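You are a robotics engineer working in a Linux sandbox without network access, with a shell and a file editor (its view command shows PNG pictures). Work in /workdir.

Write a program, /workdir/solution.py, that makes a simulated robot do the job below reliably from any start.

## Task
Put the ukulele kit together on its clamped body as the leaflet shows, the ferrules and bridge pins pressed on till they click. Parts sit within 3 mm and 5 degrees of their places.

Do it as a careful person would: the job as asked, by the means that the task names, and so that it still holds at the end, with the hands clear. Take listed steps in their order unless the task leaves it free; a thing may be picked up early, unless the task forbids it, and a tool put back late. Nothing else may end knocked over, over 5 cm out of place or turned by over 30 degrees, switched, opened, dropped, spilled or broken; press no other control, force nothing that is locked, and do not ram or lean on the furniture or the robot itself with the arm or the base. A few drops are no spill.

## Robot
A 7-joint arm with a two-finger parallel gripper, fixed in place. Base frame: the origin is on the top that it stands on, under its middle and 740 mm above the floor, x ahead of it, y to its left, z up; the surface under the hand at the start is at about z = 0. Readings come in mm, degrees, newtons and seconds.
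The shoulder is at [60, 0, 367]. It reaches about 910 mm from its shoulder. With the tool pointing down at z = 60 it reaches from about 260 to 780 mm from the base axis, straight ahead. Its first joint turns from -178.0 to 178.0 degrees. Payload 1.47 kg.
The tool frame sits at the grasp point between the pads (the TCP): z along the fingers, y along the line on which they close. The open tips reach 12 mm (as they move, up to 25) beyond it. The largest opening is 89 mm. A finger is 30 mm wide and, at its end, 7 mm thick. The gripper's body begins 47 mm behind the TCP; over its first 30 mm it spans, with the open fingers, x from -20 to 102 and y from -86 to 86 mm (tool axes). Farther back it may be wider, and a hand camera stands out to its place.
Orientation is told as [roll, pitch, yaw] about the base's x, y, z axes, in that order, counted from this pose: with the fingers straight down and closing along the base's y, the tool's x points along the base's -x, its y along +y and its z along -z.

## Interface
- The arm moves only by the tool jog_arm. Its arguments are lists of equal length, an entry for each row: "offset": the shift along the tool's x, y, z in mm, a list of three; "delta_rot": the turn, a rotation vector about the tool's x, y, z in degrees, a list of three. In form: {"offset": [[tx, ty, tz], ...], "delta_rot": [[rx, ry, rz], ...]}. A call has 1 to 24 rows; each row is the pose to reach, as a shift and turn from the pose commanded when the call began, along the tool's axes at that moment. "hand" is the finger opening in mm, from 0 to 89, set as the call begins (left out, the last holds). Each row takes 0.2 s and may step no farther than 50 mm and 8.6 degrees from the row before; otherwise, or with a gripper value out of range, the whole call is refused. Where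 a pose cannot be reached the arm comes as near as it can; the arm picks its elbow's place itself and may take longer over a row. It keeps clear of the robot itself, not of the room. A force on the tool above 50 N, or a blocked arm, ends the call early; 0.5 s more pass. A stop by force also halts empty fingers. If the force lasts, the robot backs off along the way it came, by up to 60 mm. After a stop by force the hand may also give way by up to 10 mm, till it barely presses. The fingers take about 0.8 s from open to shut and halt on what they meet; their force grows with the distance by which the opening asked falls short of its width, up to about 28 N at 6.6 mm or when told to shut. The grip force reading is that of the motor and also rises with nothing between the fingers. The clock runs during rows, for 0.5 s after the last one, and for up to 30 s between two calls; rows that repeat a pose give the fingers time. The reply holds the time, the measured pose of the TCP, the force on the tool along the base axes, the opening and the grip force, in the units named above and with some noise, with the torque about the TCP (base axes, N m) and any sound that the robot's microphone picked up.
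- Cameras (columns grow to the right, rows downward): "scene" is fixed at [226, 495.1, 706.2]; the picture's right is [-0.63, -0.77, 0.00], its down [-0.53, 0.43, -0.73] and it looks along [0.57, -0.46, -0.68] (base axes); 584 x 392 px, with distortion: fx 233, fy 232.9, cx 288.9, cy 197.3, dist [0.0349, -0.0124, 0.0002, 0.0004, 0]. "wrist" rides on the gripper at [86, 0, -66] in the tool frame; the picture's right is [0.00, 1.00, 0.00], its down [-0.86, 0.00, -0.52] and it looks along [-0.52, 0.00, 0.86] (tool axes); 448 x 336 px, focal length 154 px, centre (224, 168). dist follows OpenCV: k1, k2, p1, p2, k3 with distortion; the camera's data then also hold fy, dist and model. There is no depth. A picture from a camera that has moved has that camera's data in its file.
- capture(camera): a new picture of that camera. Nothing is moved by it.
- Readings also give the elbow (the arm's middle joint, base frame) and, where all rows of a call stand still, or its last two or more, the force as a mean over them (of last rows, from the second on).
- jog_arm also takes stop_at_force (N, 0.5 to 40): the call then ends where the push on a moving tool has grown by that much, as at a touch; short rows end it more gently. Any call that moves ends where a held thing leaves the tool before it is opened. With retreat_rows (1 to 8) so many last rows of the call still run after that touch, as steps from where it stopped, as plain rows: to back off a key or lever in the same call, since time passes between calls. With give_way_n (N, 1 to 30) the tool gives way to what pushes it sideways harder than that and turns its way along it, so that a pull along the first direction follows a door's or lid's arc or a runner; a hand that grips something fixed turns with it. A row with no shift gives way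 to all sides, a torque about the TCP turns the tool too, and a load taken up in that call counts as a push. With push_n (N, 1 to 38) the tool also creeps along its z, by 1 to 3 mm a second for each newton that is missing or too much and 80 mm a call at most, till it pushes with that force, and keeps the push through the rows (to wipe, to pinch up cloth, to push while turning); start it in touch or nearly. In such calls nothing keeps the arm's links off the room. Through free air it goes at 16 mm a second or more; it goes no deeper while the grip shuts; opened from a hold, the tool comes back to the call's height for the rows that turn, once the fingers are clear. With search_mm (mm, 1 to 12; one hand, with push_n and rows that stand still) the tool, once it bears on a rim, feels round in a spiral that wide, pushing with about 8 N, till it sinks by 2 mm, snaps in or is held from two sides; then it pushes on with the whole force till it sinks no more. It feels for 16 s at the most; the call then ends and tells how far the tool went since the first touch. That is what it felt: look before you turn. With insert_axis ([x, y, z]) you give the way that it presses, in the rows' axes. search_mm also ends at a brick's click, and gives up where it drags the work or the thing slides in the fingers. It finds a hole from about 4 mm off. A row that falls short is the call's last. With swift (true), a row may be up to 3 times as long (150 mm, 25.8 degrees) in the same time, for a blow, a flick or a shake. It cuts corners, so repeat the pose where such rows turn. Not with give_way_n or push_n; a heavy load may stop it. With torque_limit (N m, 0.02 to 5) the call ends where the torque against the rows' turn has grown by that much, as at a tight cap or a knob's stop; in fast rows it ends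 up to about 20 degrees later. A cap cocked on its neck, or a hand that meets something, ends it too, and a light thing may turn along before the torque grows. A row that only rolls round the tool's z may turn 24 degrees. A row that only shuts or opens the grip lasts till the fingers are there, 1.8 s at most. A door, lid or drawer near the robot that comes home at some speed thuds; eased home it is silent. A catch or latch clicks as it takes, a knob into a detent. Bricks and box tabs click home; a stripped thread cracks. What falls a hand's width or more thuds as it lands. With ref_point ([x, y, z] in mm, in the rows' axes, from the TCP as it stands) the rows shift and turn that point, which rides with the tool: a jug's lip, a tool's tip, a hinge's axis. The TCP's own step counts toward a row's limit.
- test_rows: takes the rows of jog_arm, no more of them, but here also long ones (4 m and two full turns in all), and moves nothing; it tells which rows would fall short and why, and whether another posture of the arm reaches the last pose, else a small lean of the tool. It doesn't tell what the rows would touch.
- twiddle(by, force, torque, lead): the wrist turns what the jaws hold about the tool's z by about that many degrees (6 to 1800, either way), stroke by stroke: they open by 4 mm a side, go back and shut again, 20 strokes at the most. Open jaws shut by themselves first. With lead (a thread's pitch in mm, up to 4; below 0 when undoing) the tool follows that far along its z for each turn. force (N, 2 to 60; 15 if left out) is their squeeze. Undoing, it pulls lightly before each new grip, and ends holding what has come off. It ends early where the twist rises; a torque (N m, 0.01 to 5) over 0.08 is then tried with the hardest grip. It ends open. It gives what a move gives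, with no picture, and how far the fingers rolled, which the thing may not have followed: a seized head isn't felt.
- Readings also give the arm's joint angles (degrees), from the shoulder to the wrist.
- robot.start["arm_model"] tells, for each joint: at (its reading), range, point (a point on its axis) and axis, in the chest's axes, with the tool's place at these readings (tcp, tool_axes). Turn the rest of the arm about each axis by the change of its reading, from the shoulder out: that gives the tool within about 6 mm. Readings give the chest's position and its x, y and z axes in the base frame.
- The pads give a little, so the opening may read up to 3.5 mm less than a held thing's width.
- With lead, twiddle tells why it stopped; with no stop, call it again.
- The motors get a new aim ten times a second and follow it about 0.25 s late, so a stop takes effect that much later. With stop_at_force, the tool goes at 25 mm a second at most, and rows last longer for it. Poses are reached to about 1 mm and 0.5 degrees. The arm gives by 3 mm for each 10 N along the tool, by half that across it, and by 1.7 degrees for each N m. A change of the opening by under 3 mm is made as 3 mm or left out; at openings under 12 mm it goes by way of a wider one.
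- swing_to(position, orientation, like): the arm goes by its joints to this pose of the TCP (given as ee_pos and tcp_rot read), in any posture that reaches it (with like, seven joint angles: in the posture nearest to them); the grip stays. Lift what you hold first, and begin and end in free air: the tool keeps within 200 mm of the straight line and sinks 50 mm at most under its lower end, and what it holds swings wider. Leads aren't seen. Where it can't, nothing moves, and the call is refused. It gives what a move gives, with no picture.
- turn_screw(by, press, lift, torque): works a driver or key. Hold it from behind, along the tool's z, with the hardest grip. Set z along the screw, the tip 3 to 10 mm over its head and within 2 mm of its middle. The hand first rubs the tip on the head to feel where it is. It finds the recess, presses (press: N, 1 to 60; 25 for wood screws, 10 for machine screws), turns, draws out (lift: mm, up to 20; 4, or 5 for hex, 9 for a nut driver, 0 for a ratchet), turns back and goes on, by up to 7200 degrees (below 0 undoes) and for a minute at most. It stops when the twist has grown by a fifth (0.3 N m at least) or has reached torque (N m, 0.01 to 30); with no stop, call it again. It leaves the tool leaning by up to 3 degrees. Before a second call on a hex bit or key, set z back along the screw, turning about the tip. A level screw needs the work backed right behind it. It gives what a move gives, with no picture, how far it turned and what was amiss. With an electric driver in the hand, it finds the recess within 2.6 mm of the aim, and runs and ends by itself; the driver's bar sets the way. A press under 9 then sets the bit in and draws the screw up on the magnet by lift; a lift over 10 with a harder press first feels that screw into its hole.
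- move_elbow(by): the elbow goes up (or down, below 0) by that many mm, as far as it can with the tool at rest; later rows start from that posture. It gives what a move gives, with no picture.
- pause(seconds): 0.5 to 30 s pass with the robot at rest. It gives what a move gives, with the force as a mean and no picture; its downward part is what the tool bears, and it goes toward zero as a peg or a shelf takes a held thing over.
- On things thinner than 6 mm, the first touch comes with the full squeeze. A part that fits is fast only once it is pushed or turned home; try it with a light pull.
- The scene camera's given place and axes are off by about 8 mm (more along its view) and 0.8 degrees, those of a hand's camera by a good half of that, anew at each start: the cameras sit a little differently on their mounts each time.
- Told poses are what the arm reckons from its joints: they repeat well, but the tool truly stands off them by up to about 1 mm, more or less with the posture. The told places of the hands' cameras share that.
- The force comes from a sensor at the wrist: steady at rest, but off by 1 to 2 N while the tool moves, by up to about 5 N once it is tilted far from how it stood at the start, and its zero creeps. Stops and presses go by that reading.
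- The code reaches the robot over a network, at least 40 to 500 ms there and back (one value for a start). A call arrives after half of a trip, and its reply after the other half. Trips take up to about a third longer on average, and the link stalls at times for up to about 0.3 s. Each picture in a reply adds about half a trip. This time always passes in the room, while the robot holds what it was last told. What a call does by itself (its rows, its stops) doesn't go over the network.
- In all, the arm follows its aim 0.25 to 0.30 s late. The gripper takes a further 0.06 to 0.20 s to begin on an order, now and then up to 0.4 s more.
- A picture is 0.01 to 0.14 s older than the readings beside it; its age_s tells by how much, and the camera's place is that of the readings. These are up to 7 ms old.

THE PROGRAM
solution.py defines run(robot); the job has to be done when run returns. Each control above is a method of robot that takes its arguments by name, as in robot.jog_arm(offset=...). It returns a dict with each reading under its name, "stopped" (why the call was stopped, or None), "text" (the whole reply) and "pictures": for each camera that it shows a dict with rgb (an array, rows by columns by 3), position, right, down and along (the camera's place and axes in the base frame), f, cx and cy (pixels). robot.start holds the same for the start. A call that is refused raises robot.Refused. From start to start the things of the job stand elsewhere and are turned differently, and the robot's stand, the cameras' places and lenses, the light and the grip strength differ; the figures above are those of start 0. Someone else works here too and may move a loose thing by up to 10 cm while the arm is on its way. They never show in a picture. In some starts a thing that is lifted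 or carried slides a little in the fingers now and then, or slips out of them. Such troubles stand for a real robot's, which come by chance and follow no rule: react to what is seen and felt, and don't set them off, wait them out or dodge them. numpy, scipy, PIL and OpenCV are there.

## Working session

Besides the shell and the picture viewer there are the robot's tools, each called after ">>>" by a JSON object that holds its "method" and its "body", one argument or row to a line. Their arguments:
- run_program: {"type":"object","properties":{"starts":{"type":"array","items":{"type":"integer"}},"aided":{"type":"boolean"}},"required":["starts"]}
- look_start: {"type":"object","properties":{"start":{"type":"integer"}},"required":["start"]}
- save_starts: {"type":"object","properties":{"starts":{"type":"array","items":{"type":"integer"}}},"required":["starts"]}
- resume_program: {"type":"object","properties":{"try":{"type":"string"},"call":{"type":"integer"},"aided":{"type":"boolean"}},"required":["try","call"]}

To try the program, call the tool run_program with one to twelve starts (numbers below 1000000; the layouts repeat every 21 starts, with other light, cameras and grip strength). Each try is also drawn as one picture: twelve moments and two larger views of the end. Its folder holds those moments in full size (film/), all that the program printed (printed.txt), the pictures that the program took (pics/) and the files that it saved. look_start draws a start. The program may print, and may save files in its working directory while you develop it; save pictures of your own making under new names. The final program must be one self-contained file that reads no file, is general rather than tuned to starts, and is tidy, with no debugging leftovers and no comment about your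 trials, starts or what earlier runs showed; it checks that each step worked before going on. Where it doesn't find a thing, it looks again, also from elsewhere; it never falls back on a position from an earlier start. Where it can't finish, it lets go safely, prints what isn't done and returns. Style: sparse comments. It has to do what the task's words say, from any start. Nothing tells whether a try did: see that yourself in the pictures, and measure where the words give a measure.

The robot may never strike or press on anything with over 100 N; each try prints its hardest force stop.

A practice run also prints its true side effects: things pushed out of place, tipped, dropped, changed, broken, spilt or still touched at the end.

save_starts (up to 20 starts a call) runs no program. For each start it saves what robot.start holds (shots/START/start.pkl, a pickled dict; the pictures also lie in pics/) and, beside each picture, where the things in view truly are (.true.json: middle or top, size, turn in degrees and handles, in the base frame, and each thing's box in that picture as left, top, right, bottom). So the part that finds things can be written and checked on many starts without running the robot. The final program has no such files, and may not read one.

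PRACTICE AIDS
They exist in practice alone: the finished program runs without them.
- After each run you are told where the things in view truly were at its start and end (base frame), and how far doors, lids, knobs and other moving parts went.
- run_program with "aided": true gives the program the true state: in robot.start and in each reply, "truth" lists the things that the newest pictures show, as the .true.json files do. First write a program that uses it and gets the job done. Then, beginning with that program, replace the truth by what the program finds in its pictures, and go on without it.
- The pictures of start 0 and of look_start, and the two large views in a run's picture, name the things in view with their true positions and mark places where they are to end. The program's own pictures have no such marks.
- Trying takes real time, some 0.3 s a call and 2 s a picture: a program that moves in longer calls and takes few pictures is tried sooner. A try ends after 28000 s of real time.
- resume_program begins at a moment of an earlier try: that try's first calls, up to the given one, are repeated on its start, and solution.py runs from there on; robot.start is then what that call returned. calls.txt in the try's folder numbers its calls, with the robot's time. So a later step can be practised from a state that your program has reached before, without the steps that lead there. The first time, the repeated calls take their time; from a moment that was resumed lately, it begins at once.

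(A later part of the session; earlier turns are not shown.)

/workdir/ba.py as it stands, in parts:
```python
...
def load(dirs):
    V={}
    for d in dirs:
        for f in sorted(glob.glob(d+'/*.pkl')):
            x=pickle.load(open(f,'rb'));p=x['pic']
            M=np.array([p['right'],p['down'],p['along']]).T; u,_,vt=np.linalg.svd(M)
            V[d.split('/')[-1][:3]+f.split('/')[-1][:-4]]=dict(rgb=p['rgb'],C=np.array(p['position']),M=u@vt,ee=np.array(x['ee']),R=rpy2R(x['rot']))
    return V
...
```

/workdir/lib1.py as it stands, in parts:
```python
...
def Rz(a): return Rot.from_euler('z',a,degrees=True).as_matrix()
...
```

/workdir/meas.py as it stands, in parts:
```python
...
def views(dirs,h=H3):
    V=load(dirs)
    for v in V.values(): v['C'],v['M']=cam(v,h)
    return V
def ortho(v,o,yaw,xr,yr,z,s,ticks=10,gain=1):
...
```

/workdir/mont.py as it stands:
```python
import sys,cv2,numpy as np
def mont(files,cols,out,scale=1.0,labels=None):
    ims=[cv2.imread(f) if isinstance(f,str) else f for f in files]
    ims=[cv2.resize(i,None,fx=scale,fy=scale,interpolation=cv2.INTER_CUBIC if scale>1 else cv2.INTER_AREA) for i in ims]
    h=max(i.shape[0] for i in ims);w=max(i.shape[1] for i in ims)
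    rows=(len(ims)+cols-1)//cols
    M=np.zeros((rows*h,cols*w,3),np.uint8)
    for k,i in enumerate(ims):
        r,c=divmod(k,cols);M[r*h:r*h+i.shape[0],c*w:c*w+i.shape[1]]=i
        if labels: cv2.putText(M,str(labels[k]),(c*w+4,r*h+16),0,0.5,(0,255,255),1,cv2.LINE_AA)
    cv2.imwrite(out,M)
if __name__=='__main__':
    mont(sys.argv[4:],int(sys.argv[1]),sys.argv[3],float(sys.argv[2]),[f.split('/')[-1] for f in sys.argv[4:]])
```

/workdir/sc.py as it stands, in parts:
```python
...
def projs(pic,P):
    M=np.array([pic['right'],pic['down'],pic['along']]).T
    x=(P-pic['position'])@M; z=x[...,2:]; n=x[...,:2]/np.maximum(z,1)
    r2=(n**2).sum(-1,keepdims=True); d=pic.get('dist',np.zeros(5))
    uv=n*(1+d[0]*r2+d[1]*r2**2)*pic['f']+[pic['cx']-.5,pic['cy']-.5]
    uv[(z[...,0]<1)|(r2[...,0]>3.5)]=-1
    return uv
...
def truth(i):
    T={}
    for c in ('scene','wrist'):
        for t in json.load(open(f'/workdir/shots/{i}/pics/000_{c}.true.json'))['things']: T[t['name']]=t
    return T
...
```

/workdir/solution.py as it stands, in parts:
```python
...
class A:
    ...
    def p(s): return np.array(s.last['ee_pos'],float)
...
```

```bash
cd /workdir; head -34 runs/007_start13/printed.txt | sed 's/would fall short: row 1 (row 1://; s/no clear posture reaches the last pose from here/NOPOSTURE/; s/degrees about the base axes//' | cut -c1-170
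```

```text
swing mean [ 0.4 -0.1  0.1  0.2  0.1 -0.1] sd [0. 0. 0. 0. 0. 0.]
pause mean [ 0.2   0.1  -0.29  0.2   0.1  -0.2 ] sd [0.   0.   0.03 0.   0.   0.  ]
zero mean [ 0.2   0.1  -0.29  0.2   0.1  -0.2 ] sd [0.   0.   0.03 0.   0.   0.  ]
zero3 mean [ 0.2   0.1  -0.29  0.2   0.1  -0.2 ] sd [0.   0.   0.03 0.   0.   0.  ]
updown0.2 mean [ 0.2  0.1 -0.3  0.2  0.1 -0.2] sd [0. 0. 0. 0. 0. 0.]
  then pause mean [ 0.2  0.1 -0.3  0.2  0.1 -0.2] sd [0. 0. 0. 0. 0. 0.]
updown1 mean [ 0.04  0.19  0.24  0.2   0.1  -0.2 ] sd [0.07 0.03 0.46 0.   0.   0.  ]
  then pause mean [ 0.02  0.19  0.29  0.2   0.1  -0.2 ] sd [0.08 0.03 0.37 0.   0.   0.  ]
updown10 mean [ 0.23 -0.11  0.26  0.2   0.12 -0.2 ] sd [0.08 0.12 0.44 0.   0.04 0.  ]
  then pause mean [ 0.18  0.02  0.14  0.2   0.1  -0.2 ] sd [0.12 0.11 0.26 0.   0.   0.  ]
[330.4, 329.2, 329.3, 329.3, 329.3, 329.3, 328.5, 328.6, 328.6, 328.6, 328.6, 327.3]
stopf mean [-2.23  0.08 -0.25  0.2   0.1  -0.2 ] sd [0.16 0.16 0.39 0.   0.   0.  ]
[[ 327.5 -646.3  216.3]
 [ 327.5 -646.3  216.3]
 [ 327.5 -646.3  216.2]
 [ 327.5 -646.3  216.2]]
260 90 0 0 [ 0.  0. -1.] every row is in reach
260 180 0 0 [ 0.  0. -1.] every row is in reach
260 180 -15 0 [-0.3  0.  -1. ] every row is in reach
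260 180 -30 0 [-0.5  0.  -0.9] every row is in reach
260 90 0 -15 [ 0.3 -0.  -1. ] every row is in reach
260 90 0 -30 [ 0.5 -0.  -0.9]  the arm would meet the robot's body; short by 35.0 mm and 6.0 degrees; NOPOSTURE; it does with the tool turned by [-9.0, 11.0, -5.0] )
260 10 0 0 [ 0.  0. -1.] every row is in reach
260 10 15 0 [-0.3 -0.  -1. ] every row is in reach
260 10 30 0 [-0.5 -0.1 -0.9] every row is in reach
230 90 0 0 [ 0.  0. -1.] every row is in reach
230 180 0 0 [ 0.  0. -1.] every row is in reach
230 180 -15 0 [-0.3  0.  -1. ] every row is in reach
230 180 -30 0 [-0.5  0.  -0.9] every row is in reach
230 90 0 -15 [ 0.3 -0.  -1. ]  the arm would meet the robot's body; short by 19.0 mm and 1.0 degrees; NOPOSTURE; it does with the tool turned by [10.0, 11.0, 3.0] )
230 90 0 -30 [ 0.5 -0.  -0.9]  the arm would meet the robot's body; short by 62.0 mm and 9.0 degrees; NOPOSTURE)
230 10 0 0 [ 0.  0. -1.]  the arm would meet the robot's body; short by 35.0 mm and 14.0 degrees; NOPOSTURE; it does with the tool turned by [-3.0, 15.0, 0.0] )
230 10 15 0 [-0.3 -0.  -1. ] every row is in reach
230 10 30 0 [-0.5 -0.1 -0.9] every row is in reach
```

```bash
cd /workdir
python3 - <<'E'
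import sys; sys.path.insert(0,'/workdir')
from sc import *
np.set_printoptions(suppress=True,precision=2,linewidth=200)
J=pickle.load(open('jig0.pkl','rb'))
rows={}
for i in range(20):
    d=pickle.load(open(f'shots/{i}/start.pkl','rb'));T=truth(i)
    for cam in ('wrist','scene'):
        pic=d['pictures'][cam]; g=np.log(cv2.GaussianBlur(pic['rgb'].astype(np.float32),(0,0),.7)+4)
        blue=(g[...,2]-g[...,0]>0.15)&(g[...,1]>3.5); tb=np.median(g[blue],axis=0)
        f=lambda c:np.array([c[0]-c[2],c[0]-c[1],c.mean()])
        rows.setdefault((cam,'table'),[]).append(f(tb))
        def probe(nm,o,yaw,pts,z):
            P=np.c_[np.array(pts,float),np.full(len(pts),z)]@Rz(yaw).T+[o[0],o[1],0]; uv=projs(pic,P).round().astype(int)
            H=200 if cam=='wrist' else 390
            if (uv>2).all() and (uv<[g.shape[1]-2,H]).all(): rows.setdefault((cam,nm),[]).append(f(np.median(g[uv[:,1],uv[:,0]],axis=0)-tb))
        if cam=='wrist':
          for nm,pts,z in (('ukulele neck',[(x,0) for x in range(-100,100,10)],46),('fretboard',[(x,0) for x in range(-90,50,7)],17),('bridge',[(0,y) for y in range(-20,20,4)],9),('carved rosette',[(x,y) for x in (-10,0,10) for y in (-10,0,10)],12)):
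            if nm in T: probe(nm,T[nm]['centre'],T[nm]['yaw'],pts,z)
          if 'bone nut' in T: probe('holder',T['bone nut']['centre'],T['bone nut']['yaw'],[(x,0) for x in range(-150,-30,10)],13)
          probe('board',J[i][:2],J[i][2],[(x,0) for x in range(-300,-180,10)],8)
        probe('body',J[i][:2],J[i][2],[(x,y) for x in range(50,150,10) for y in (-20,20)],65)
for k,v in rows.items(): v=np.array(v); print(k,len(v),'p10',np.percentile(v,10,axis=0),'med',np.median(v,0),'p90',np.percentile(v,90,axis=0))
from meas import *
V=views(['runs/004_start3'])
mont([ortho(V['004over1'],(0,0),90,(-200,200),(-200,130),100,1.5,50,2),ortho(V['004over2'],(0,0),90,(-200,200),(-200,130),100,1.5,50,2)],2,'v/a.png')
E
```

```text
('wrist', 'table') 20 p10 [-0.36 -0.2   4.33] med [-0.28 -0.17  4.43] p90 [-0.17 -0.12  4.62]
('wrist', 'holder') 4 p10 [ 1.01  0.44 -0.2 ] med [ 1.04  0.45 -0.05] p90 [1.07 0.46 0.13]
('wrist', 'body') 10 p10 [0.84 0.34 0.16] med [0.88 0.36 0.23] p90 [0.92 0.37 0.52]
('scene', 'table') 20 p10 [-0.36 -0.2   4.32] med [-0.25 -0.15  4.54] p90 [-0.17 -0.11  4.69]
('scene', 'body') 20 p10 [ 0.84  0.34 -0.  ] med [0.89 0.36 0.2 ] p90 [0.94 0.38 0.49]
('wrist', 'bridge') 10 p10 [ 0.48  0.31 -0.98] med [ 0.59  0.36 -0.77] p90 [ 0.7   0.43 -0.23]
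('wrist', 'carved rosette') 8 p10 [ 0.62  0.31 -0.03] med [0.74 0.33 0.02] p90 [0.77 0.35 0.18]
('wrist', 'board') 14 p10 [ 0.93  0.39 -0.04] med [1.   0.42 0.06] p90 [1.04 0.44 0.32]
('wrist', 'ukulele neck') 8 p10 [ 1.24  0.75 -0.73] med [ 1.3   0.8  -0.58] p90 [ 1.37  0.83 -0.38]
('wrist', 'fretboard') 9 p10 [ 0.45  0.25 -0.77] med [ 0.57  0.33 -0.6 ] p90 [0.68 0.37 0.07]
```

View /workdir/v/a.png

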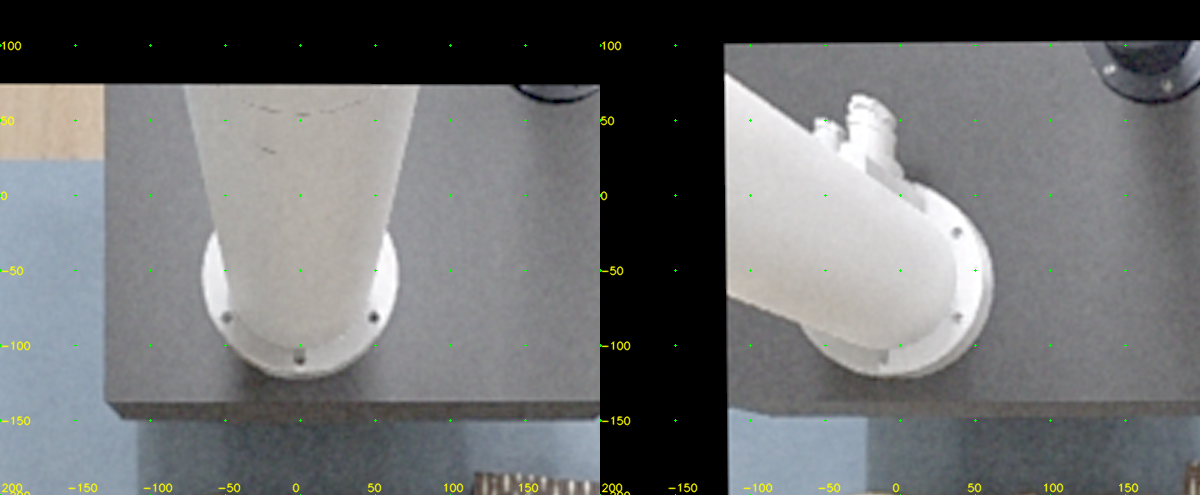

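```bash
cd /workdir; mkdir -p src
cat > src/p1_base.py <<'E'
"""Assembles the soprano ukulele kit in the leaflet's order.

Lengths are in mm and angles in degrees. A pose is a 4 x 4 matrix. Every part has its origin on its
top face. The body's origin is the middle of the sound hole, with x towards the tail.
"""
import itertools
from collections import namedtuple

import cv2
import numpy as np
from scipy.interpolate import CubicSpline
from scipy.ndimage import gaussian_filter1d
from scipy.spatial.transform import Rotation

X, Y, Z = np.eye(3)


class Trouble(Exception):
    """A step cannot go on as planned."""


# ---------------------------------------------------------------- poses

def at(x=0.0, y=0.0, z=0.0, yaw=0.0):
    pose = turn(Z * yaw)
    pose[:3, 3] = x, y, z
    return pose


def turn(rotvec):
    pose = np.eye(4)
    pose[:3, :3] = cv2.Rodrigues(np.radians(np.asarray(rotvec, float)))[0]
    return pose


def twist(six):
    return at(*six[:3]) @ turn(six[3:6])


def inv(pose):
    out = np.eye(4)
    out[:3, :3] = pose[:3, :3].T
    out[:3, 3] = -pose[:3, 3] @ pose[:3, :3]
    return out


def apply(pose, points):
    return np.asarray(points, float) @ pose[:3, :3].T + pose[:3, 3]


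def rotvec_of(pose):
    return Rotation.from_matrix(pose[:3, :3]).as_rotvec(degrees=True)


def yaw_of(pose):
    return np.degrees(np.arctan2(pose[1, 0] - pose[0, 1], pose[0, 0] + pose[1, 1]))


def tilt_of(pose):
    return np.degrees(np.arccos(np.clip(pose[2, 2], -1, 1)))


def levelled(pose):
    return at(*pose[:3, 3], yaw_of(pose))


def wrap(angle):
    return (angle + 180) % 360 - 180


def unit(v):
    return v / np.maximum(np.linalg.norm(v, axis=-1, keepdims=True), 1e-9)


def ramp(value, low, high):
    return np.clip((value - low) / (high - low), 0, 1)


Box = namedtuple("Box", "pose half")


def box(x, y, z, pose=np.eye(4)):
    spans = np.array([x, y, z], float)
    return Box(pose @ at(*spans.mean(1)), np.abs(spans[:, 1] - spans[:, 0]) / 2)


def moved(pose, boxes):
    return [Box(pose @ b.pose, b.half) for b in boxes]


def box_distance(boxes, points):
    """Signed distance from each point to the nearest box."""
    nearest = np.full(len(points), np.inf)
    for b in boxes:
        out = np.abs((points - b.pose[:3, 3]) @ b.pose[:3, :3]) - b.half
        nearest = np.minimum(nearest, np.linalg.norm(np.maximum(out, 0), axis=1) + np.minimum(out.max(1), 0))
    return nearest


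def hidden_by(boxes, eye, points):
    hidden = np.zeros(len(points), bool)
    for b in boxes:
        start = apply(inv(b.pose), eye)
        way = apply(inv(b.pose), points) - start + 1e-9
        near, far = (-b.half - start) / way, (b.half - start) / way
        enter, leave = np.minimum(near, far).max(1), np.maximum(near, far).min(1)
        hidden |= (enter < leave) & (enter < 1) & (leave > 0)
    return hidden


# ---------------------------------------------------------------- the gripper

DOWN = turn(Y * 180)


def tip_depth(opening):
    """How far the fingertips reach beyond the TCP."""
    return np.interp(opening, [0, 8, 20, 30, 40, 60, 75, 89], [24.7, 25.2, 25.5, 25.2, 24.3, 21.0, 17.2, 12.3])


def hand_boxes(opening, grow=0.0):
    tip, half = tip_depth(opening), opening / 2
    boxes = [box((-40, 40), (-56, 56), (-150, -47))]
    for side in (1, -1):
        boxes += [box((-15, 15), (side * half, side * (half + 7)), (tip - 22, tip)),
                  box((-15, 15), (side * half, side * (half + 12)), (tip - 40, tip - 22)),
                  box((-18, 18), (side * half, side * (half + 37)), (tip - 75, tip - 40))]
    return [Box(b.pose, b.half + grow) for b in boxes]

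E
cat > src/p2_kit.py <<'E'

# ---------------------------------------------------------------- edge models of the kit

EITHER, DARKER, LIGHTER = 0, 1, -1
# An edge sample lies between a face and a wall. It shows where just one of them is turned to the
# camera; a rim shows whenever its face does. A radius makes it the flank of a cylinder.
EDGE = np.dtype([("point", float, 3), ("along", float, 3), ("face", float, 3), ("wall", float, 3),
                 ("beyond", int), ("rim", bool), ("radius", float)])


def edges(point, along, wall, face=Z, beyond=EITHER, rim=False, radius=0.0):
    out = np.zeros(len(point), EDGE)
    for name, value in zip(EDGE.names, (point, along, face, wall, beyond, rim, radius)):
        out[name] = value
    return out


def join(*groups):
    return np.concatenate(groups)


def mirrored(*groups):
    half = join(*groups)
    other = half.copy()
    for name in ("point", "along", "face", "wall"):
        other[name][:, 1] *= -1
    return join(half, other)


def placed(pose, group):
    out = group.copy()
    out["point"] = apply(pose, group["point"])
    for name in ("along", "face", "wall"):
        out[name] = group[name] @ pose[:3, :3].T
    return out


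def line(a, b, step):
    a, b = np.array(a, float), np.array(b, float)
    length = np.linalg.norm(b - a)
    end = min(0.3, 1.5 / length)
    return a + np.outer(np.linspace(end, 1 - end, max(2, int(length / step))), b - a)


def path(corners, z=0.0, step=3.0, **kind):
    """Level edges with the part on their left."""
    out = []
    for a, b in zip(corners, corners[1:]):
        along = unit(np.array([b[0] - a[0], b[1] - a[1], 0.0]))
        out.append(edges(line((*a, z), (*b, z), step), along, np.cross(along, Z), **kind))
    return join(*out)


def oblong(x0, x1, half):
    return [(x0, -half), (x1, -half), (x1, half), (x0, half), (x0, -half)]


def disc(radius, count=24):
    angle = np.linspace(0, 2 * np.pi, count + 1)
    return radius * np.c_[np.cos(angle), np.sin(angle)]


def ring(x, y, z, radius, count, inward=False, **kind):
    out = np.c_[disc(1, count)[:-1], np.zeros(count)]
    return edges(out * radius + (x, y, z), np.cross(Z, out), -out if inward else out, **kind)


def hole(x, y, z, radius, count=12):
    return ring(x, y, z, radius, count, inward=True, beyond=DARKER, rim=True)


def flanks(x, y, heights, radius, **kind):
    points = [(x, y, z) for z in heights]
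    return join(*(edges(points, Z, X, radius=side * radius, **kind) for side in (1, -1)))


def block(half_x, half_y, height, step, **kind):
    corners = oblong(-half_x, half_x, half_y)
    uprights = [edges(line((x, y, 0), (x, y, -height), step), Z, np.sign(y) * Y, face=np.sign(x) * X, **kind)
                for x, y in corners[:4]]
    return join(path(corners, 0, step, **kind), path(corners, -height, step, face=-Z, **kind), *uprights)


def body_outline():
    """Half of the soundboard's outline, from the tail to the mortise."""
    angles = [0, 8, 16, 25, 33, 41, 50, 60, 72, 85, 100, 115, 128, 138, 146, 153, 160, 167, 174, 180]
    radii = [117.4, 118.2, 119.9, 121.8, 121.5, 118.1, 110.0, 97.7, 79.8, 64.0, 55.6, 56.9, 68.3, 91.9,
             109.1, 117.2, 120.0, 120.1, 119.4, 118.9]
    angle = np.arange(0.5, 174, 1.5)
    radius = CubicSpline(angles, radii, bc_type="clamped")(angle)
    return np.c_[47 + radius * np.cos(np.radians(angle)), radius * np.sin(np.radians(angle))]


def both_sides(half):
    return np.r_[half, np.array(half)[::-1] * (1, -1)]


def body_edges():
    points = np.pad(body_outline(), ((0, 0), (0, 1)))
    along = unit(np.gradient(points, axis=0))
    return mirrored(edges(points, along, np.cross(along, Z), beyond=DARKER, rim=True))


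# outline: footprint for the coarse search; tone: its colour; lies_at: height of the origin at rest.
Part = namedtuple("Part", "name edges outline tone lies_at boxes")

MORTISE = mirrored(path([(-72.5, 7.42), (-55.02, 11.46), (-55.02, 0)], step=2, beyond=DARKER, rim=True))
SOUND_HOLE = hole(0, 0, 0, 22.9, 40)
BODY = Part("body", join(body_edges(), MORTISE, SOUND_HOLE), both_sides(body_outline()), "spruce", 65.7,
            [box((-72, 50), (-65, 65), (-66, 0)), box((50, 165), (-87, 87), (-66, 0)),
             box((0, 45), (-95, 95), (-66, -15)), box((-385, -72), (-42, 42), (-66, -57)),
             box((-372, -350), (-32, 32), (-66, -18))])

POSTS = [(x, y) for x in (-263.6, -221.5) for y in (17.1, -17.1)]
HEAD_TOP, POST_TOP = -7.0, 8.2
HEAD_HALF = [(-185, 19), (-197.3, 28), (-287.5, 31), (-296.5, 23), (-296.5, 0)]
HEAD = join(mirrored(path(HEAD_HALF, HEAD_TOP, 2.5)),
            *(ring(x, y, POST_TOP, 2.25, 10, beyond=DARKER, rim=True) for x, y in POSTS))
SHAFT = join(mirrored(path([(0, 21.5), (-178, 17.4)])),
             *(flanks(x, 0, (0.8, 1.6, 2.4), 2.4, beyond=DARKER) for x in (-26, -126)))
HEEL = mirrored(path([(17, 0), (17, 11), (0, 7), (0, 21.5)], step=2))
NECK = Part("neck", join(HEAD, SHAFT, HEEL), both_sides([(17, 11), (0, 7), (0, 21.5), (-178, 17.4)] + HEAD_HALF),
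            "mahogany", 46.1,
            [box((-30, 17), (-21, 21), (-40, 0)), box((-185, -30), (-20, 20), (-20, 0)),
             box((-297, -185), (-31, 31), (-20, -7)), box((-275, -210), (-49, 49), (-30, -20))])

BOARD_CORNERS = [(-104.5, -17.5), (104.5, -22.4), (104.5, 22.4), (-104.5, 17.5), (-104.5, -17.5)]
BOARD_HOLES = join(hole(-58.6, 0, 0, 2.65, 16), hole(41.4, 0, 0, 2.65, 16))
FRETBOARD = Part("fretboard", join(path(BOARD_CORNERS), BOARD_HOLES), BOARD_CORNERS, "rosewood", 16.6,
                 [box((-104, 104), (-21, 21), (-4.5, 0))])

PIN_HOLES = [(7.0, y) for y in (21, 7, -7, -21)]
SLOT = path(oblong(-9.35, -5.6, 27.5)[::-1], step=2.5, beyond=DARKER, rim=True)
DOWEL_HOLES = join(hole(0, 34, 0, 2.77), hole(0, -34, 0, 2.77))
BRIDGE_RIM = path(oblong(-15, 15, 42))
BRIDGE = Part("bridge", join(BRIDGE_RIM, DOWEL_HOLES, SLOT, *(hole(x, y, 0, 2.2, 10) for x, y in PIN_HOLES)),
              oblong(-15, 15, 42), "rosewood", 9.0, [box((-15, 15), (-42, 42), (-9, 0))])

ROSETTE = Part("rosette", join(ring(0, 0, 0, 26.85, 60), ring(0, 0, -4, 26.85, 60, face=-Z)), disc(27), "maple",
               11.6, [box((-22, 22), (-22, 22), (-11.6, 0))])

NUT = Part("nut", block(2.95, 17.45, 10.2, 1.5), oblong(-3, 3, 17.5), "bone", 10.2,
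           [box((-3, 3), (-17.5, 17.5), (-10.2, 0))])
SADDLE = Part("saddle", block(1.45, 26.9, 12, 1.5), oblong(-1.5, 1.5, 27), "bone", 12.0,
              [box((-1.5, 1.5), (-27, 27), (-12, 0))])
FERRULE = Part("ferrule", hole(0, 0, 0, 3.28, 16), disc(7), "brass", 9.0, [box((-5, 5), (-5, 5), (-9, 0))])
PIN = Part("bridge pin", hole(0, 0, 0, 1.55, 12), disc(4), "bone", 18.8, [box((-3, 3), (-3, 3), (-18.8, 0))])

INSET = path(oblong(46, 108, 36), 3.3, beyond=LIGHTER)
HOLDER = Part("parts holder", join(path(oblong(-114, 114, 42)), INSET), oblong(-114, 114, 42), "beech", 13.0,
              [box((-114, 114), (-42, 42), (-13, 0))])
IN_HOLDER = {"ferrule": [at(x, y, 9.1) for x in (-18, 18) for y in (20, -20)],
             "bridge pin": [at(x, y, 10.3) for x in (-58, -94) for y in (20, -20)],
             "nut": [at(58, 0, 10.2)], "saddle": [at(96, 0, 12)]}

E
cat > src/p3_vision.py <<'E'

# ---------------------------------------------------------------- seeing

def camera_pose(picture):
    pose = at(*picture["position"])
    u, _, vt = np.linalg.svd(np.array([picture["right"], picture["down"], picture["along"]]).T)
    pose[:3, :3] = u @ vt
    return pose


class View:
    """A picture with its camera's pose and the things that are known to block its sight."""

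    def __init__(self, picture, correction=np.eye(4)):
        self.rgb = picture["rgb"].astype(np.float32)
        self.light = (self.rgb / 255) ** 2.2
        self.focal = picture["f"]
        self.centre = np.array([picture["cx"], picture["cy"]]) - 0.5
        self.distortion = picture.get("dist", (0, 0))
        self.size = np.array(self.rgb.shape[1::-1])
        self.told = camera_pose(picture)
        self.pose = self.told @ correction
        self.blockers = []
        self.tool = None

    def pixels(self, local):
        flat = local[..., :2] / np.maximum(local[..., 2:], 1)
        r2 = np.minimum((flat ** 2).sum(-1, keepdims=True), 4)
        return flat * (1 + self.distortion[0] * r2 + self.distortion[1] * r2 ** 2) * self.focal + self.centre

    def sees(self, points, margin=3):
        local = apply(inv(self.pose), points)
        uv = self.pixels(local)
        seen = (local[:, 2] > 15) & (uv >= margin).all(1) & (uv <= self.size - 1 - margin).all(1)
        seen[seen] = ~hidden_by(self.blockers, self.pose[:3, 3], points[seen])
        return seen

    def sample(self, image, points):
        uv = self.pixels(apply(inv(self.pose), points)).astype(np.float32)
        grid = uv.reshape(-1, uv.shape[-2], 2)
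        out = cv2.remap(image, grid[..., 0], grid[..., 1], cv2.INTER_LINEAR, borderMode=cv2.BORDER_REPLICATE)
        return out.reshape(*uv.shape[:-1], -1)

    def colours(self):
        """Warmth, redness and brightness, all relative to the table top."""
        log = np.log(cv2.GaussianBlur(self.rgb, (0, 0), 0.6) + 4)
        hues = np.dstack([log[..., 0] - log[..., 2], log[..., 0] - log[..., 1], log.mean(2)])
        lit = hues[hues[..., 2] > 3.6]
        table = lit[lit[:, 0] < np.percentile(lit[:, 0], 3) + 0.15]
        return hues - np.median(table, axis=0).astype(np.float32)

    def match(self, group, pose, reach):
        """Finds the picture's edge beside each visible sample; errors are in pixels, outwards."""
        camera = inv(pose) @ self.pose
        point, along = group["point"], group["along"]
        sight = unit(camera[:3, 3] - point)
        face, wall = (sight * group["face"]).sum(1) > 0, (sight * group["wall"]).sum(1) > 0
        flank = unit(np.cross(along, sight)) * group["radius"][:, None]
        is_round = group["radius"] != 0
        outward = np.where(is_round[:, None], flank, np.where(face[:, None], group["wall"], group["face"]))
        point = point + flank
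        use = (is_round | (face != wall) | (group["rim"] & face)) & self.sees(apply(pose, point), 5)
        point, along, outward, beyond = point[use], along[use], outward[use], group["beyond"][use]
        if not use.any():
            return None

        to_camera = inv(camera)
        local = apply(to_camera, point)
        uv = self.pixels(local)
        tangent = unit(self.pixels(apply(to_camera, point + 0.1 * along)) - uv)
        normal = tangent[:, ::-1] * (-1, 1)
        normal *= np.sign(((self.pixels(apply(to_camera, point + 0.1 * outward)) - uv) * normal).sum(1))[:, None]

        steps = np.arange(-reach - 2, reach + 2.01, 0.25)
        profile = 0
        for aside in (-0.7, 0, 0.7):
            grid = ((uv + aside * tangent)[:, None] + normal[:, None] * steps[:, None]).astype(np.float32)
            profile = profile + cv2.remap(self.light, grid[..., 0], grid[..., 1], cv2.INTER_CUBIC,
                                          borderMode=cv2.BORDER_REPLICATE) / 3
        fall = -4 * gaussian_filter1d(255 * np.maximum(profile, 0) ** (1 / 2.2), 2.4, axis=1, order=1)
        strength = np.linalg.norm(fall, axis=2)
        peak = np.zeros(strength.shape, bool)
        peak[:, 1:-1] = (strength[:, 1:-1] >= strength[:, 2:]) & (strength[:, 1:-1] > strength[:, :-2])
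        merit = strength * peak * (fall.sum(2) * beyond[:, None] >= 0) * (np.abs(steps) <= reach + 0.25)
        rows = np.arange(len(uv))
        best = (merit * np.exp(-0.85 * (steps / reach) ** 2)).argmax(1)

        # Blur mixes light, not grey levels, so the edge is placed in linear light.
        slope = np.linalg.norm(gaussian_filter1d(profile, 2.4, axis=1, order=1), axis=2)
        near = np.abs(np.arange(len(steps)) - best[:, None]) <= 3
        top = np.clip((slope * near).argmax(1), 1, len(steps) - 2)
        a, b, c = (slope[rows, top + k] for k in (-1, 0, 1))
        error = steps[top] + 0.25 * np.clip(0.5 * (a - c) / np.minimum(a - 2 * b + c, -1e-9), -1, 1)

        pull = np.c_[normal, -(normal * local[:, :2]).sum(1) / local[:, 2]] * self.focal / local[:, 2:]
        contrast = merit[rows, best]
        return Match(error, contrast ** 2 / (contrast ** 2 + 30), np.sign(fall[rows, best].sum(1)),
                     point, pull @ camera[:3, :3].T, -np.c_[pull, np.radians(np.cross(local, pull))])

    def support(self, group, pose, tolerance=0.8):
        """The number of visible samples, and how many of them lie on an edge."""
        found = self.match(group, pose, 2)
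        if found is None:
            return 0, 0
        return len(found.error), int(((np.abs(found.error) < tolerance) & (found.weight > 0.35)).sum())


Match = namedtuple("Match", "error weight sign point pull camera_pull")
Fit = namedtuple("Fit", "pose share count doubt correction")

ON_TABLE = (8, 8, 1.0, 0.1, 0.1, 5)
FINE, WIDE = (3, 2, 1.5, 1.5), (8, 6, 4, 3, 2, 1.5, 1.5)


def refine(group, views, guess, spread=ON_TABLE, reaches=FINE, pivot=(0, 0, 0), calibrate=False):
    """Fits an edge model to the views. spread is the guess's uncertainty along and about its own axes.

    With calibrate, the camera's offset on its mount is fitted too.
    """
    slack = (0.15,) * 3 + (0.05,) * 3 if len(views) > 1 else (1e-3,) * 6
    mount = (4,) * 3 + (0.5,) * 3 if calibrate else (1e-3,) * 6
    prior = np.r_[spread, 0.15, mount, np.tile(slack, len(views))] ** -2.0
    state, normal = np.zeros(len(prior)), np.diag(prior)
    pivot = np.array(pivot, float)
    poses = [view.pose for view in views]

    def posed():
        for k, view in enumerate(views):
            view.pose = poses[k] @ twist(state[7:13] + state[13 + 6 * k:19 + 6 * k])
        return guess @ at(*pivot) @ twist(state) @ at(*-pivot)

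    for reach in reaches:
        pose, rows, errors, weights = posed(), [], [], []
        for k, view in enumerate(views):
            found = view.match(group, pose, reach)
            if found is not None:
                row = np.zeros((len(found.error), len(prior)))
                row[:, :7] = np.c_[found.pull, np.radians(np.cross(found.point - pivot, found.pull)), found.sign]
                row[:, 7:13] = row[:, 13 + 6 * k:19 + 6 * k] = found.camera_pull
                rows.append(row)
                errors.append(found.error - found.sign * state[6])
                weights.append(found.weight / 0.4 ** 2)
        if not rows:
            break
        rows, errors, weights = np.concatenate(rows), np.concatenate(errors), np.concatenate(weights)
        step = np.zeros(len(prior))
        for scale in reach / np.array([1, 2, 3, 4, 5]):
            weighted = rows.T * (weights / (1 + ((errors - rows @ step) / scale) ** 2))
            normal = weighted @ rows + np.diag(prior)
            step = np.linalg.solve(normal, weighted @ errors - prior * state)
        state += step
    pose = posed()
    count, good = np.sum([view.support(group, pose) for view in views], axis=0)
    for view, original in zip(views, poses):
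        view.pose = original
    return Fit(pose, good / max(count, 1), count, np.sqrt(np.diag(np.linalg.inv(normal)))[:6], twist(state[7:13]))


def support(group, views, pose, tolerance=0.8):
    count, good = np.sum([view.support(group, pose, tolerance) for view in views], axis=0)
    return good / max(count, 1)


def tone_map(colours, tone):
    warm, red, bright = np.moveaxis(colours, -1, 0)
    thing, mahogany = ramp(warm, 0.1, 0.35), ramp(red, 0.5, 0.68)
    if tone == "mahogany":
        return mahogany
    if tone == "rosewood":
        return ramp(warm, 0.2, 0.42) * ramp(warm, 0.95, 0.75) * (0.5 + 0.5 * ramp(bright, 0.1, -0.3))
    if tone == "spruce":
        return 0.5 * ramp(warm - red, 0.1, 0.45) * (1 - mahogany) + 0.5 * ramp(bright, -0.6, 0.4)
    if tone == "maple":
        return thing * (1 - mahogany) * (0.5 + 0.5 * ramp(bright, -0.6, -0.1))
    if tone == "beech":
        return 0.5 * thing + 0.5 * ramp(warm, 0.6, 0.9) * (1 - mahogany)
    if tone == "brass":
        return ramp(warm - red, 0.6, 0.9)
    return ramp(warm, 0.08, 0.2) * ramp(warm, 0.7, 0.55) * ramp(bright, -0.3, 0.1)


def top_view(views, tone, frame, half, cell):
    """The tone on the frame's plane, from whichever view sees each cell best; NaN where none does."""
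    u, v = (np.arange(-h, h + 1e-6, cell) for h in half)
    ground = apply(frame, np.stack(np.meshgrid(u, v, [0.0]), -1)[:, :, 0])
    out, best = np.full(ground.shape[:2], np.nan, np.float32), np.full(ground.shape[:2], np.inf)
    for view in views:
        distance = np.linalg.norm(ground - view.pose[:3, 3], axis=2)
        better = view.sees(ground.reshape(-1, 3), 1).reshape(best.shape) & (distance < best)
        out[better] = view.sample(tone_map(view.colours(), tone), ground)[..., 0][better]
        best[better] = distance[better]
    return out


def candidates(part, views, frame, half, cell=2.0, count=4, margin=10.0):
    """Level poses on the frame's plane where the part's footprint stands out, best first."""
    tone = top_view(views, part.tone, frame, half, cell)
    known = ~np.isnan(tone)
    tone = np.where(known, tone, 0.3).astype(np.float32)
    outline = np.array(part.outline, float)
    middle = (outline.min(0) + outline.max(0)) / 2
    radii = np.linalg.norm(outline - middle, axis=1)
    size = int((radii.max() + margin) / cell) + 2
    is_round = len(outline) > 8 and np.ptp(radii) < 1
    score, angle = np.full(tone.shape, -1.0, np.float32), np.zeros(tone.shape)
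    for yaw in np.arange(0, 360, 360 if is_round else np.clip(np.degrees(2.5 * cell / radii.max()), 3, 15)):
        inside = np.zeros((2 * size + 1,) * 2, np.uint8)
        corners = (outline - middle) @ at(yaw=yaw)[:2, :2].T / cell + size
        cv2.fillPoly(inside, [np.round(corners * 16).astype(np.int32)], 1, shift=4)
        around = (cv2.distanceTransform(1 - inside, cv2.DIST_L2, 3) * cell <= margin) & (inside == 0)
        core = (cv2.distanceTransform(inside, cv2.DIST_L2, 3) * cell <= 2.5 * margin) & (inside == 1)
        response = cv2.filter2D(tone, -1, (core / core.sum() - around / around.sum()).astype(np.float32),
                                borderType=cv2.BORDER_REPLICATE)
        angle[response > score] = yaw
        score = np.maximum(score, response)
    found = []
    for _ in range(count):
        row, column = np.unravel_index(score.argmax(), score.shape)
        pose = frame @ at(column * cell - half[0], row * cell - half[1], 0, angle[row, column]) @ at(*-middle)
        found.append((float(score[row, column]), pose))
        cv2.circle(score, (int(column), int(row)), int(min(radii.max(), 40) / cell) + 1, -1.0, -1)
    return found

E
cat > build.sh <<'E'
cd /workdir; cat src/p[0-9]*.py > solution.py; python3 -m py_compile solution.py && wc -l solution.py
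E
cat src/p[123]*.py > vis.py; cat > t1.py <<'E'
from vis import *
import pickle,time,glob
np.set_printoptions(suppress=True,precision=2,linewidth=200)
J=pickle.load(open('jig0.pkl','rb'))
for i in range(20):
    d=pickle.load(open(f'shots/{i}/start.pkl','rb')); v=View(d['pictures']['scene']); t=time.time()
    c=candidates(BODY,[v],at(350,0,65.7),(500,850),3,3,12)
    f=refine(BODY.edges,[v],c[0][1],(10,10,5,.5,.5,5),FINE)
    print(i,np.round([x[0] for x in c],2),np.round(f.pose[:2,3]-J[i][:2]),round(wrap(yaw_of(f.pose)-J[i][2])),round(f.share,2),[round(refine(BODY.edges,[v],x[1],(10,10,5,.5,.5,5)).share,2) for x in c[1:]],round(time.time()-t,1))
for run in ('004_start3','006_start18'):
    M=[]
    for f in glob.glob(f'runs/{run}/*.pkl'):
        x=pickle.load(open(f,'rb')); T=at(*x['ee']); T[:3,:3]=Rotation.from_euler('xyz',x['rot'],degrees=True).as_matrix(); m=inv(T@DOWN)@camera_pose(x['pic']); M.append(np.r_[m[:3,3],m[:3,2]*100])
    print(np.median(M,0),np.std(M,0))
E
python3 t1.py
```

```text
0 [0.53 0.27 0.23] [ 1. -4.] 0 1.0 [np.float64(0.33), np.float64(0.18)] 0.6
1 [0.66 0.38 0.28] [-1. -8.] 0 1.0 [np.float64(0.31), np.float64(0.39)] 0.6
2 [0.52 0.35 0.26] [0. 0.] 0 0.92 [np.float64(0.35), np.float64(0.48)] 0.6
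3 [0.53 0.32 0.3 ] [-5. 11.] 0 1.0 [np.float64(0.32), np.float64(0.39)] 0.6
4 [0.52 0.33 0.33] [-0. -4.] 0 1.0 [np.float64(0.44), np.float64(0.43)] 0.6
5 [0.54 0.34 0.32] [ 1. -3.] 0 1.0 [np.float64(0.41), np.float64(0.39)] 0.6
6 [0.59 0.33 0.33] [1. 4.] 0 1.0 [np.float64(0.31), np.float64(0.52)] 0.6
7 [0.68 0.4  0.33] [ 2. -5.] 0 1.0 [np.float64(0.3), np.float64(0.4)] 0.6
8 [0.63 0.4  0.31] [-0. -2.] -1 1.0 [np.float64(0.31), np.float64(0.38)] 0.6
9 [0.58 0.3  0.28] [-0.  6.] -2 1.0 [np.float64(0.39), np.float64(0.46)] 0.6
10 [0.68 0.35 0.32] [  0. -12.] 0 1.0 [np.float64(0.34), np.float64(0.46)] 0.6
11 [0.58 0.39 0.35] [-0.  9.] 0 1.0 [np.float64(0.45), np.float64(0.47)] 0.6
12 [0.51 0.27 0.26] [ 9. 13.] -1 0.94 [np.float64(0.21), np.float64(0.39)] 0.6
13 [0.46 0.31 0.26] [ 0. -1.] 0 1.0 [np.float64(0.36), np.float64(0.24)] 0.6
14 [0.45 0.27 0.25] [-0.  2.] -2 1.0 [np.float64(0.4), np.float64(0.36)] 0.6
15 [0.54 0.32 0.3 ] [1. 1.] 0 0.99 [np.float64(0.27), np.float64(0.43)] 0.6
16 [0.65 0.38 0.32] [ 0. -6.] -2 1.0 [np.float64(0.49), np.float64(0.45)] 0.6
17 [0.54 0.31 0.31] [ 1. -1.] 0 1.0 [np.float64(0.36), np.float64(0.38)] 0.6
18 [0.52 0.31 0.3 ] [3. 5.] 1 1.0 [np.float64(0.38), np.float64(0.37)] 0.6
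19 [0.44 0.34 0.26] [ 3. 14.] 1 1.0 [np.float64(0.48), np.float64(0.43)] 0.6
[ 86.43   0.11 -66.26 -51.61  -0.02  85.65] [0.25 0.31 0.29 0.06 0.11 0.04]
[ 86.43   0.01 -66.3  -51.71   0.04  85.59] [0.17 0.18 0.16 0.06 0.07 0.04]
```

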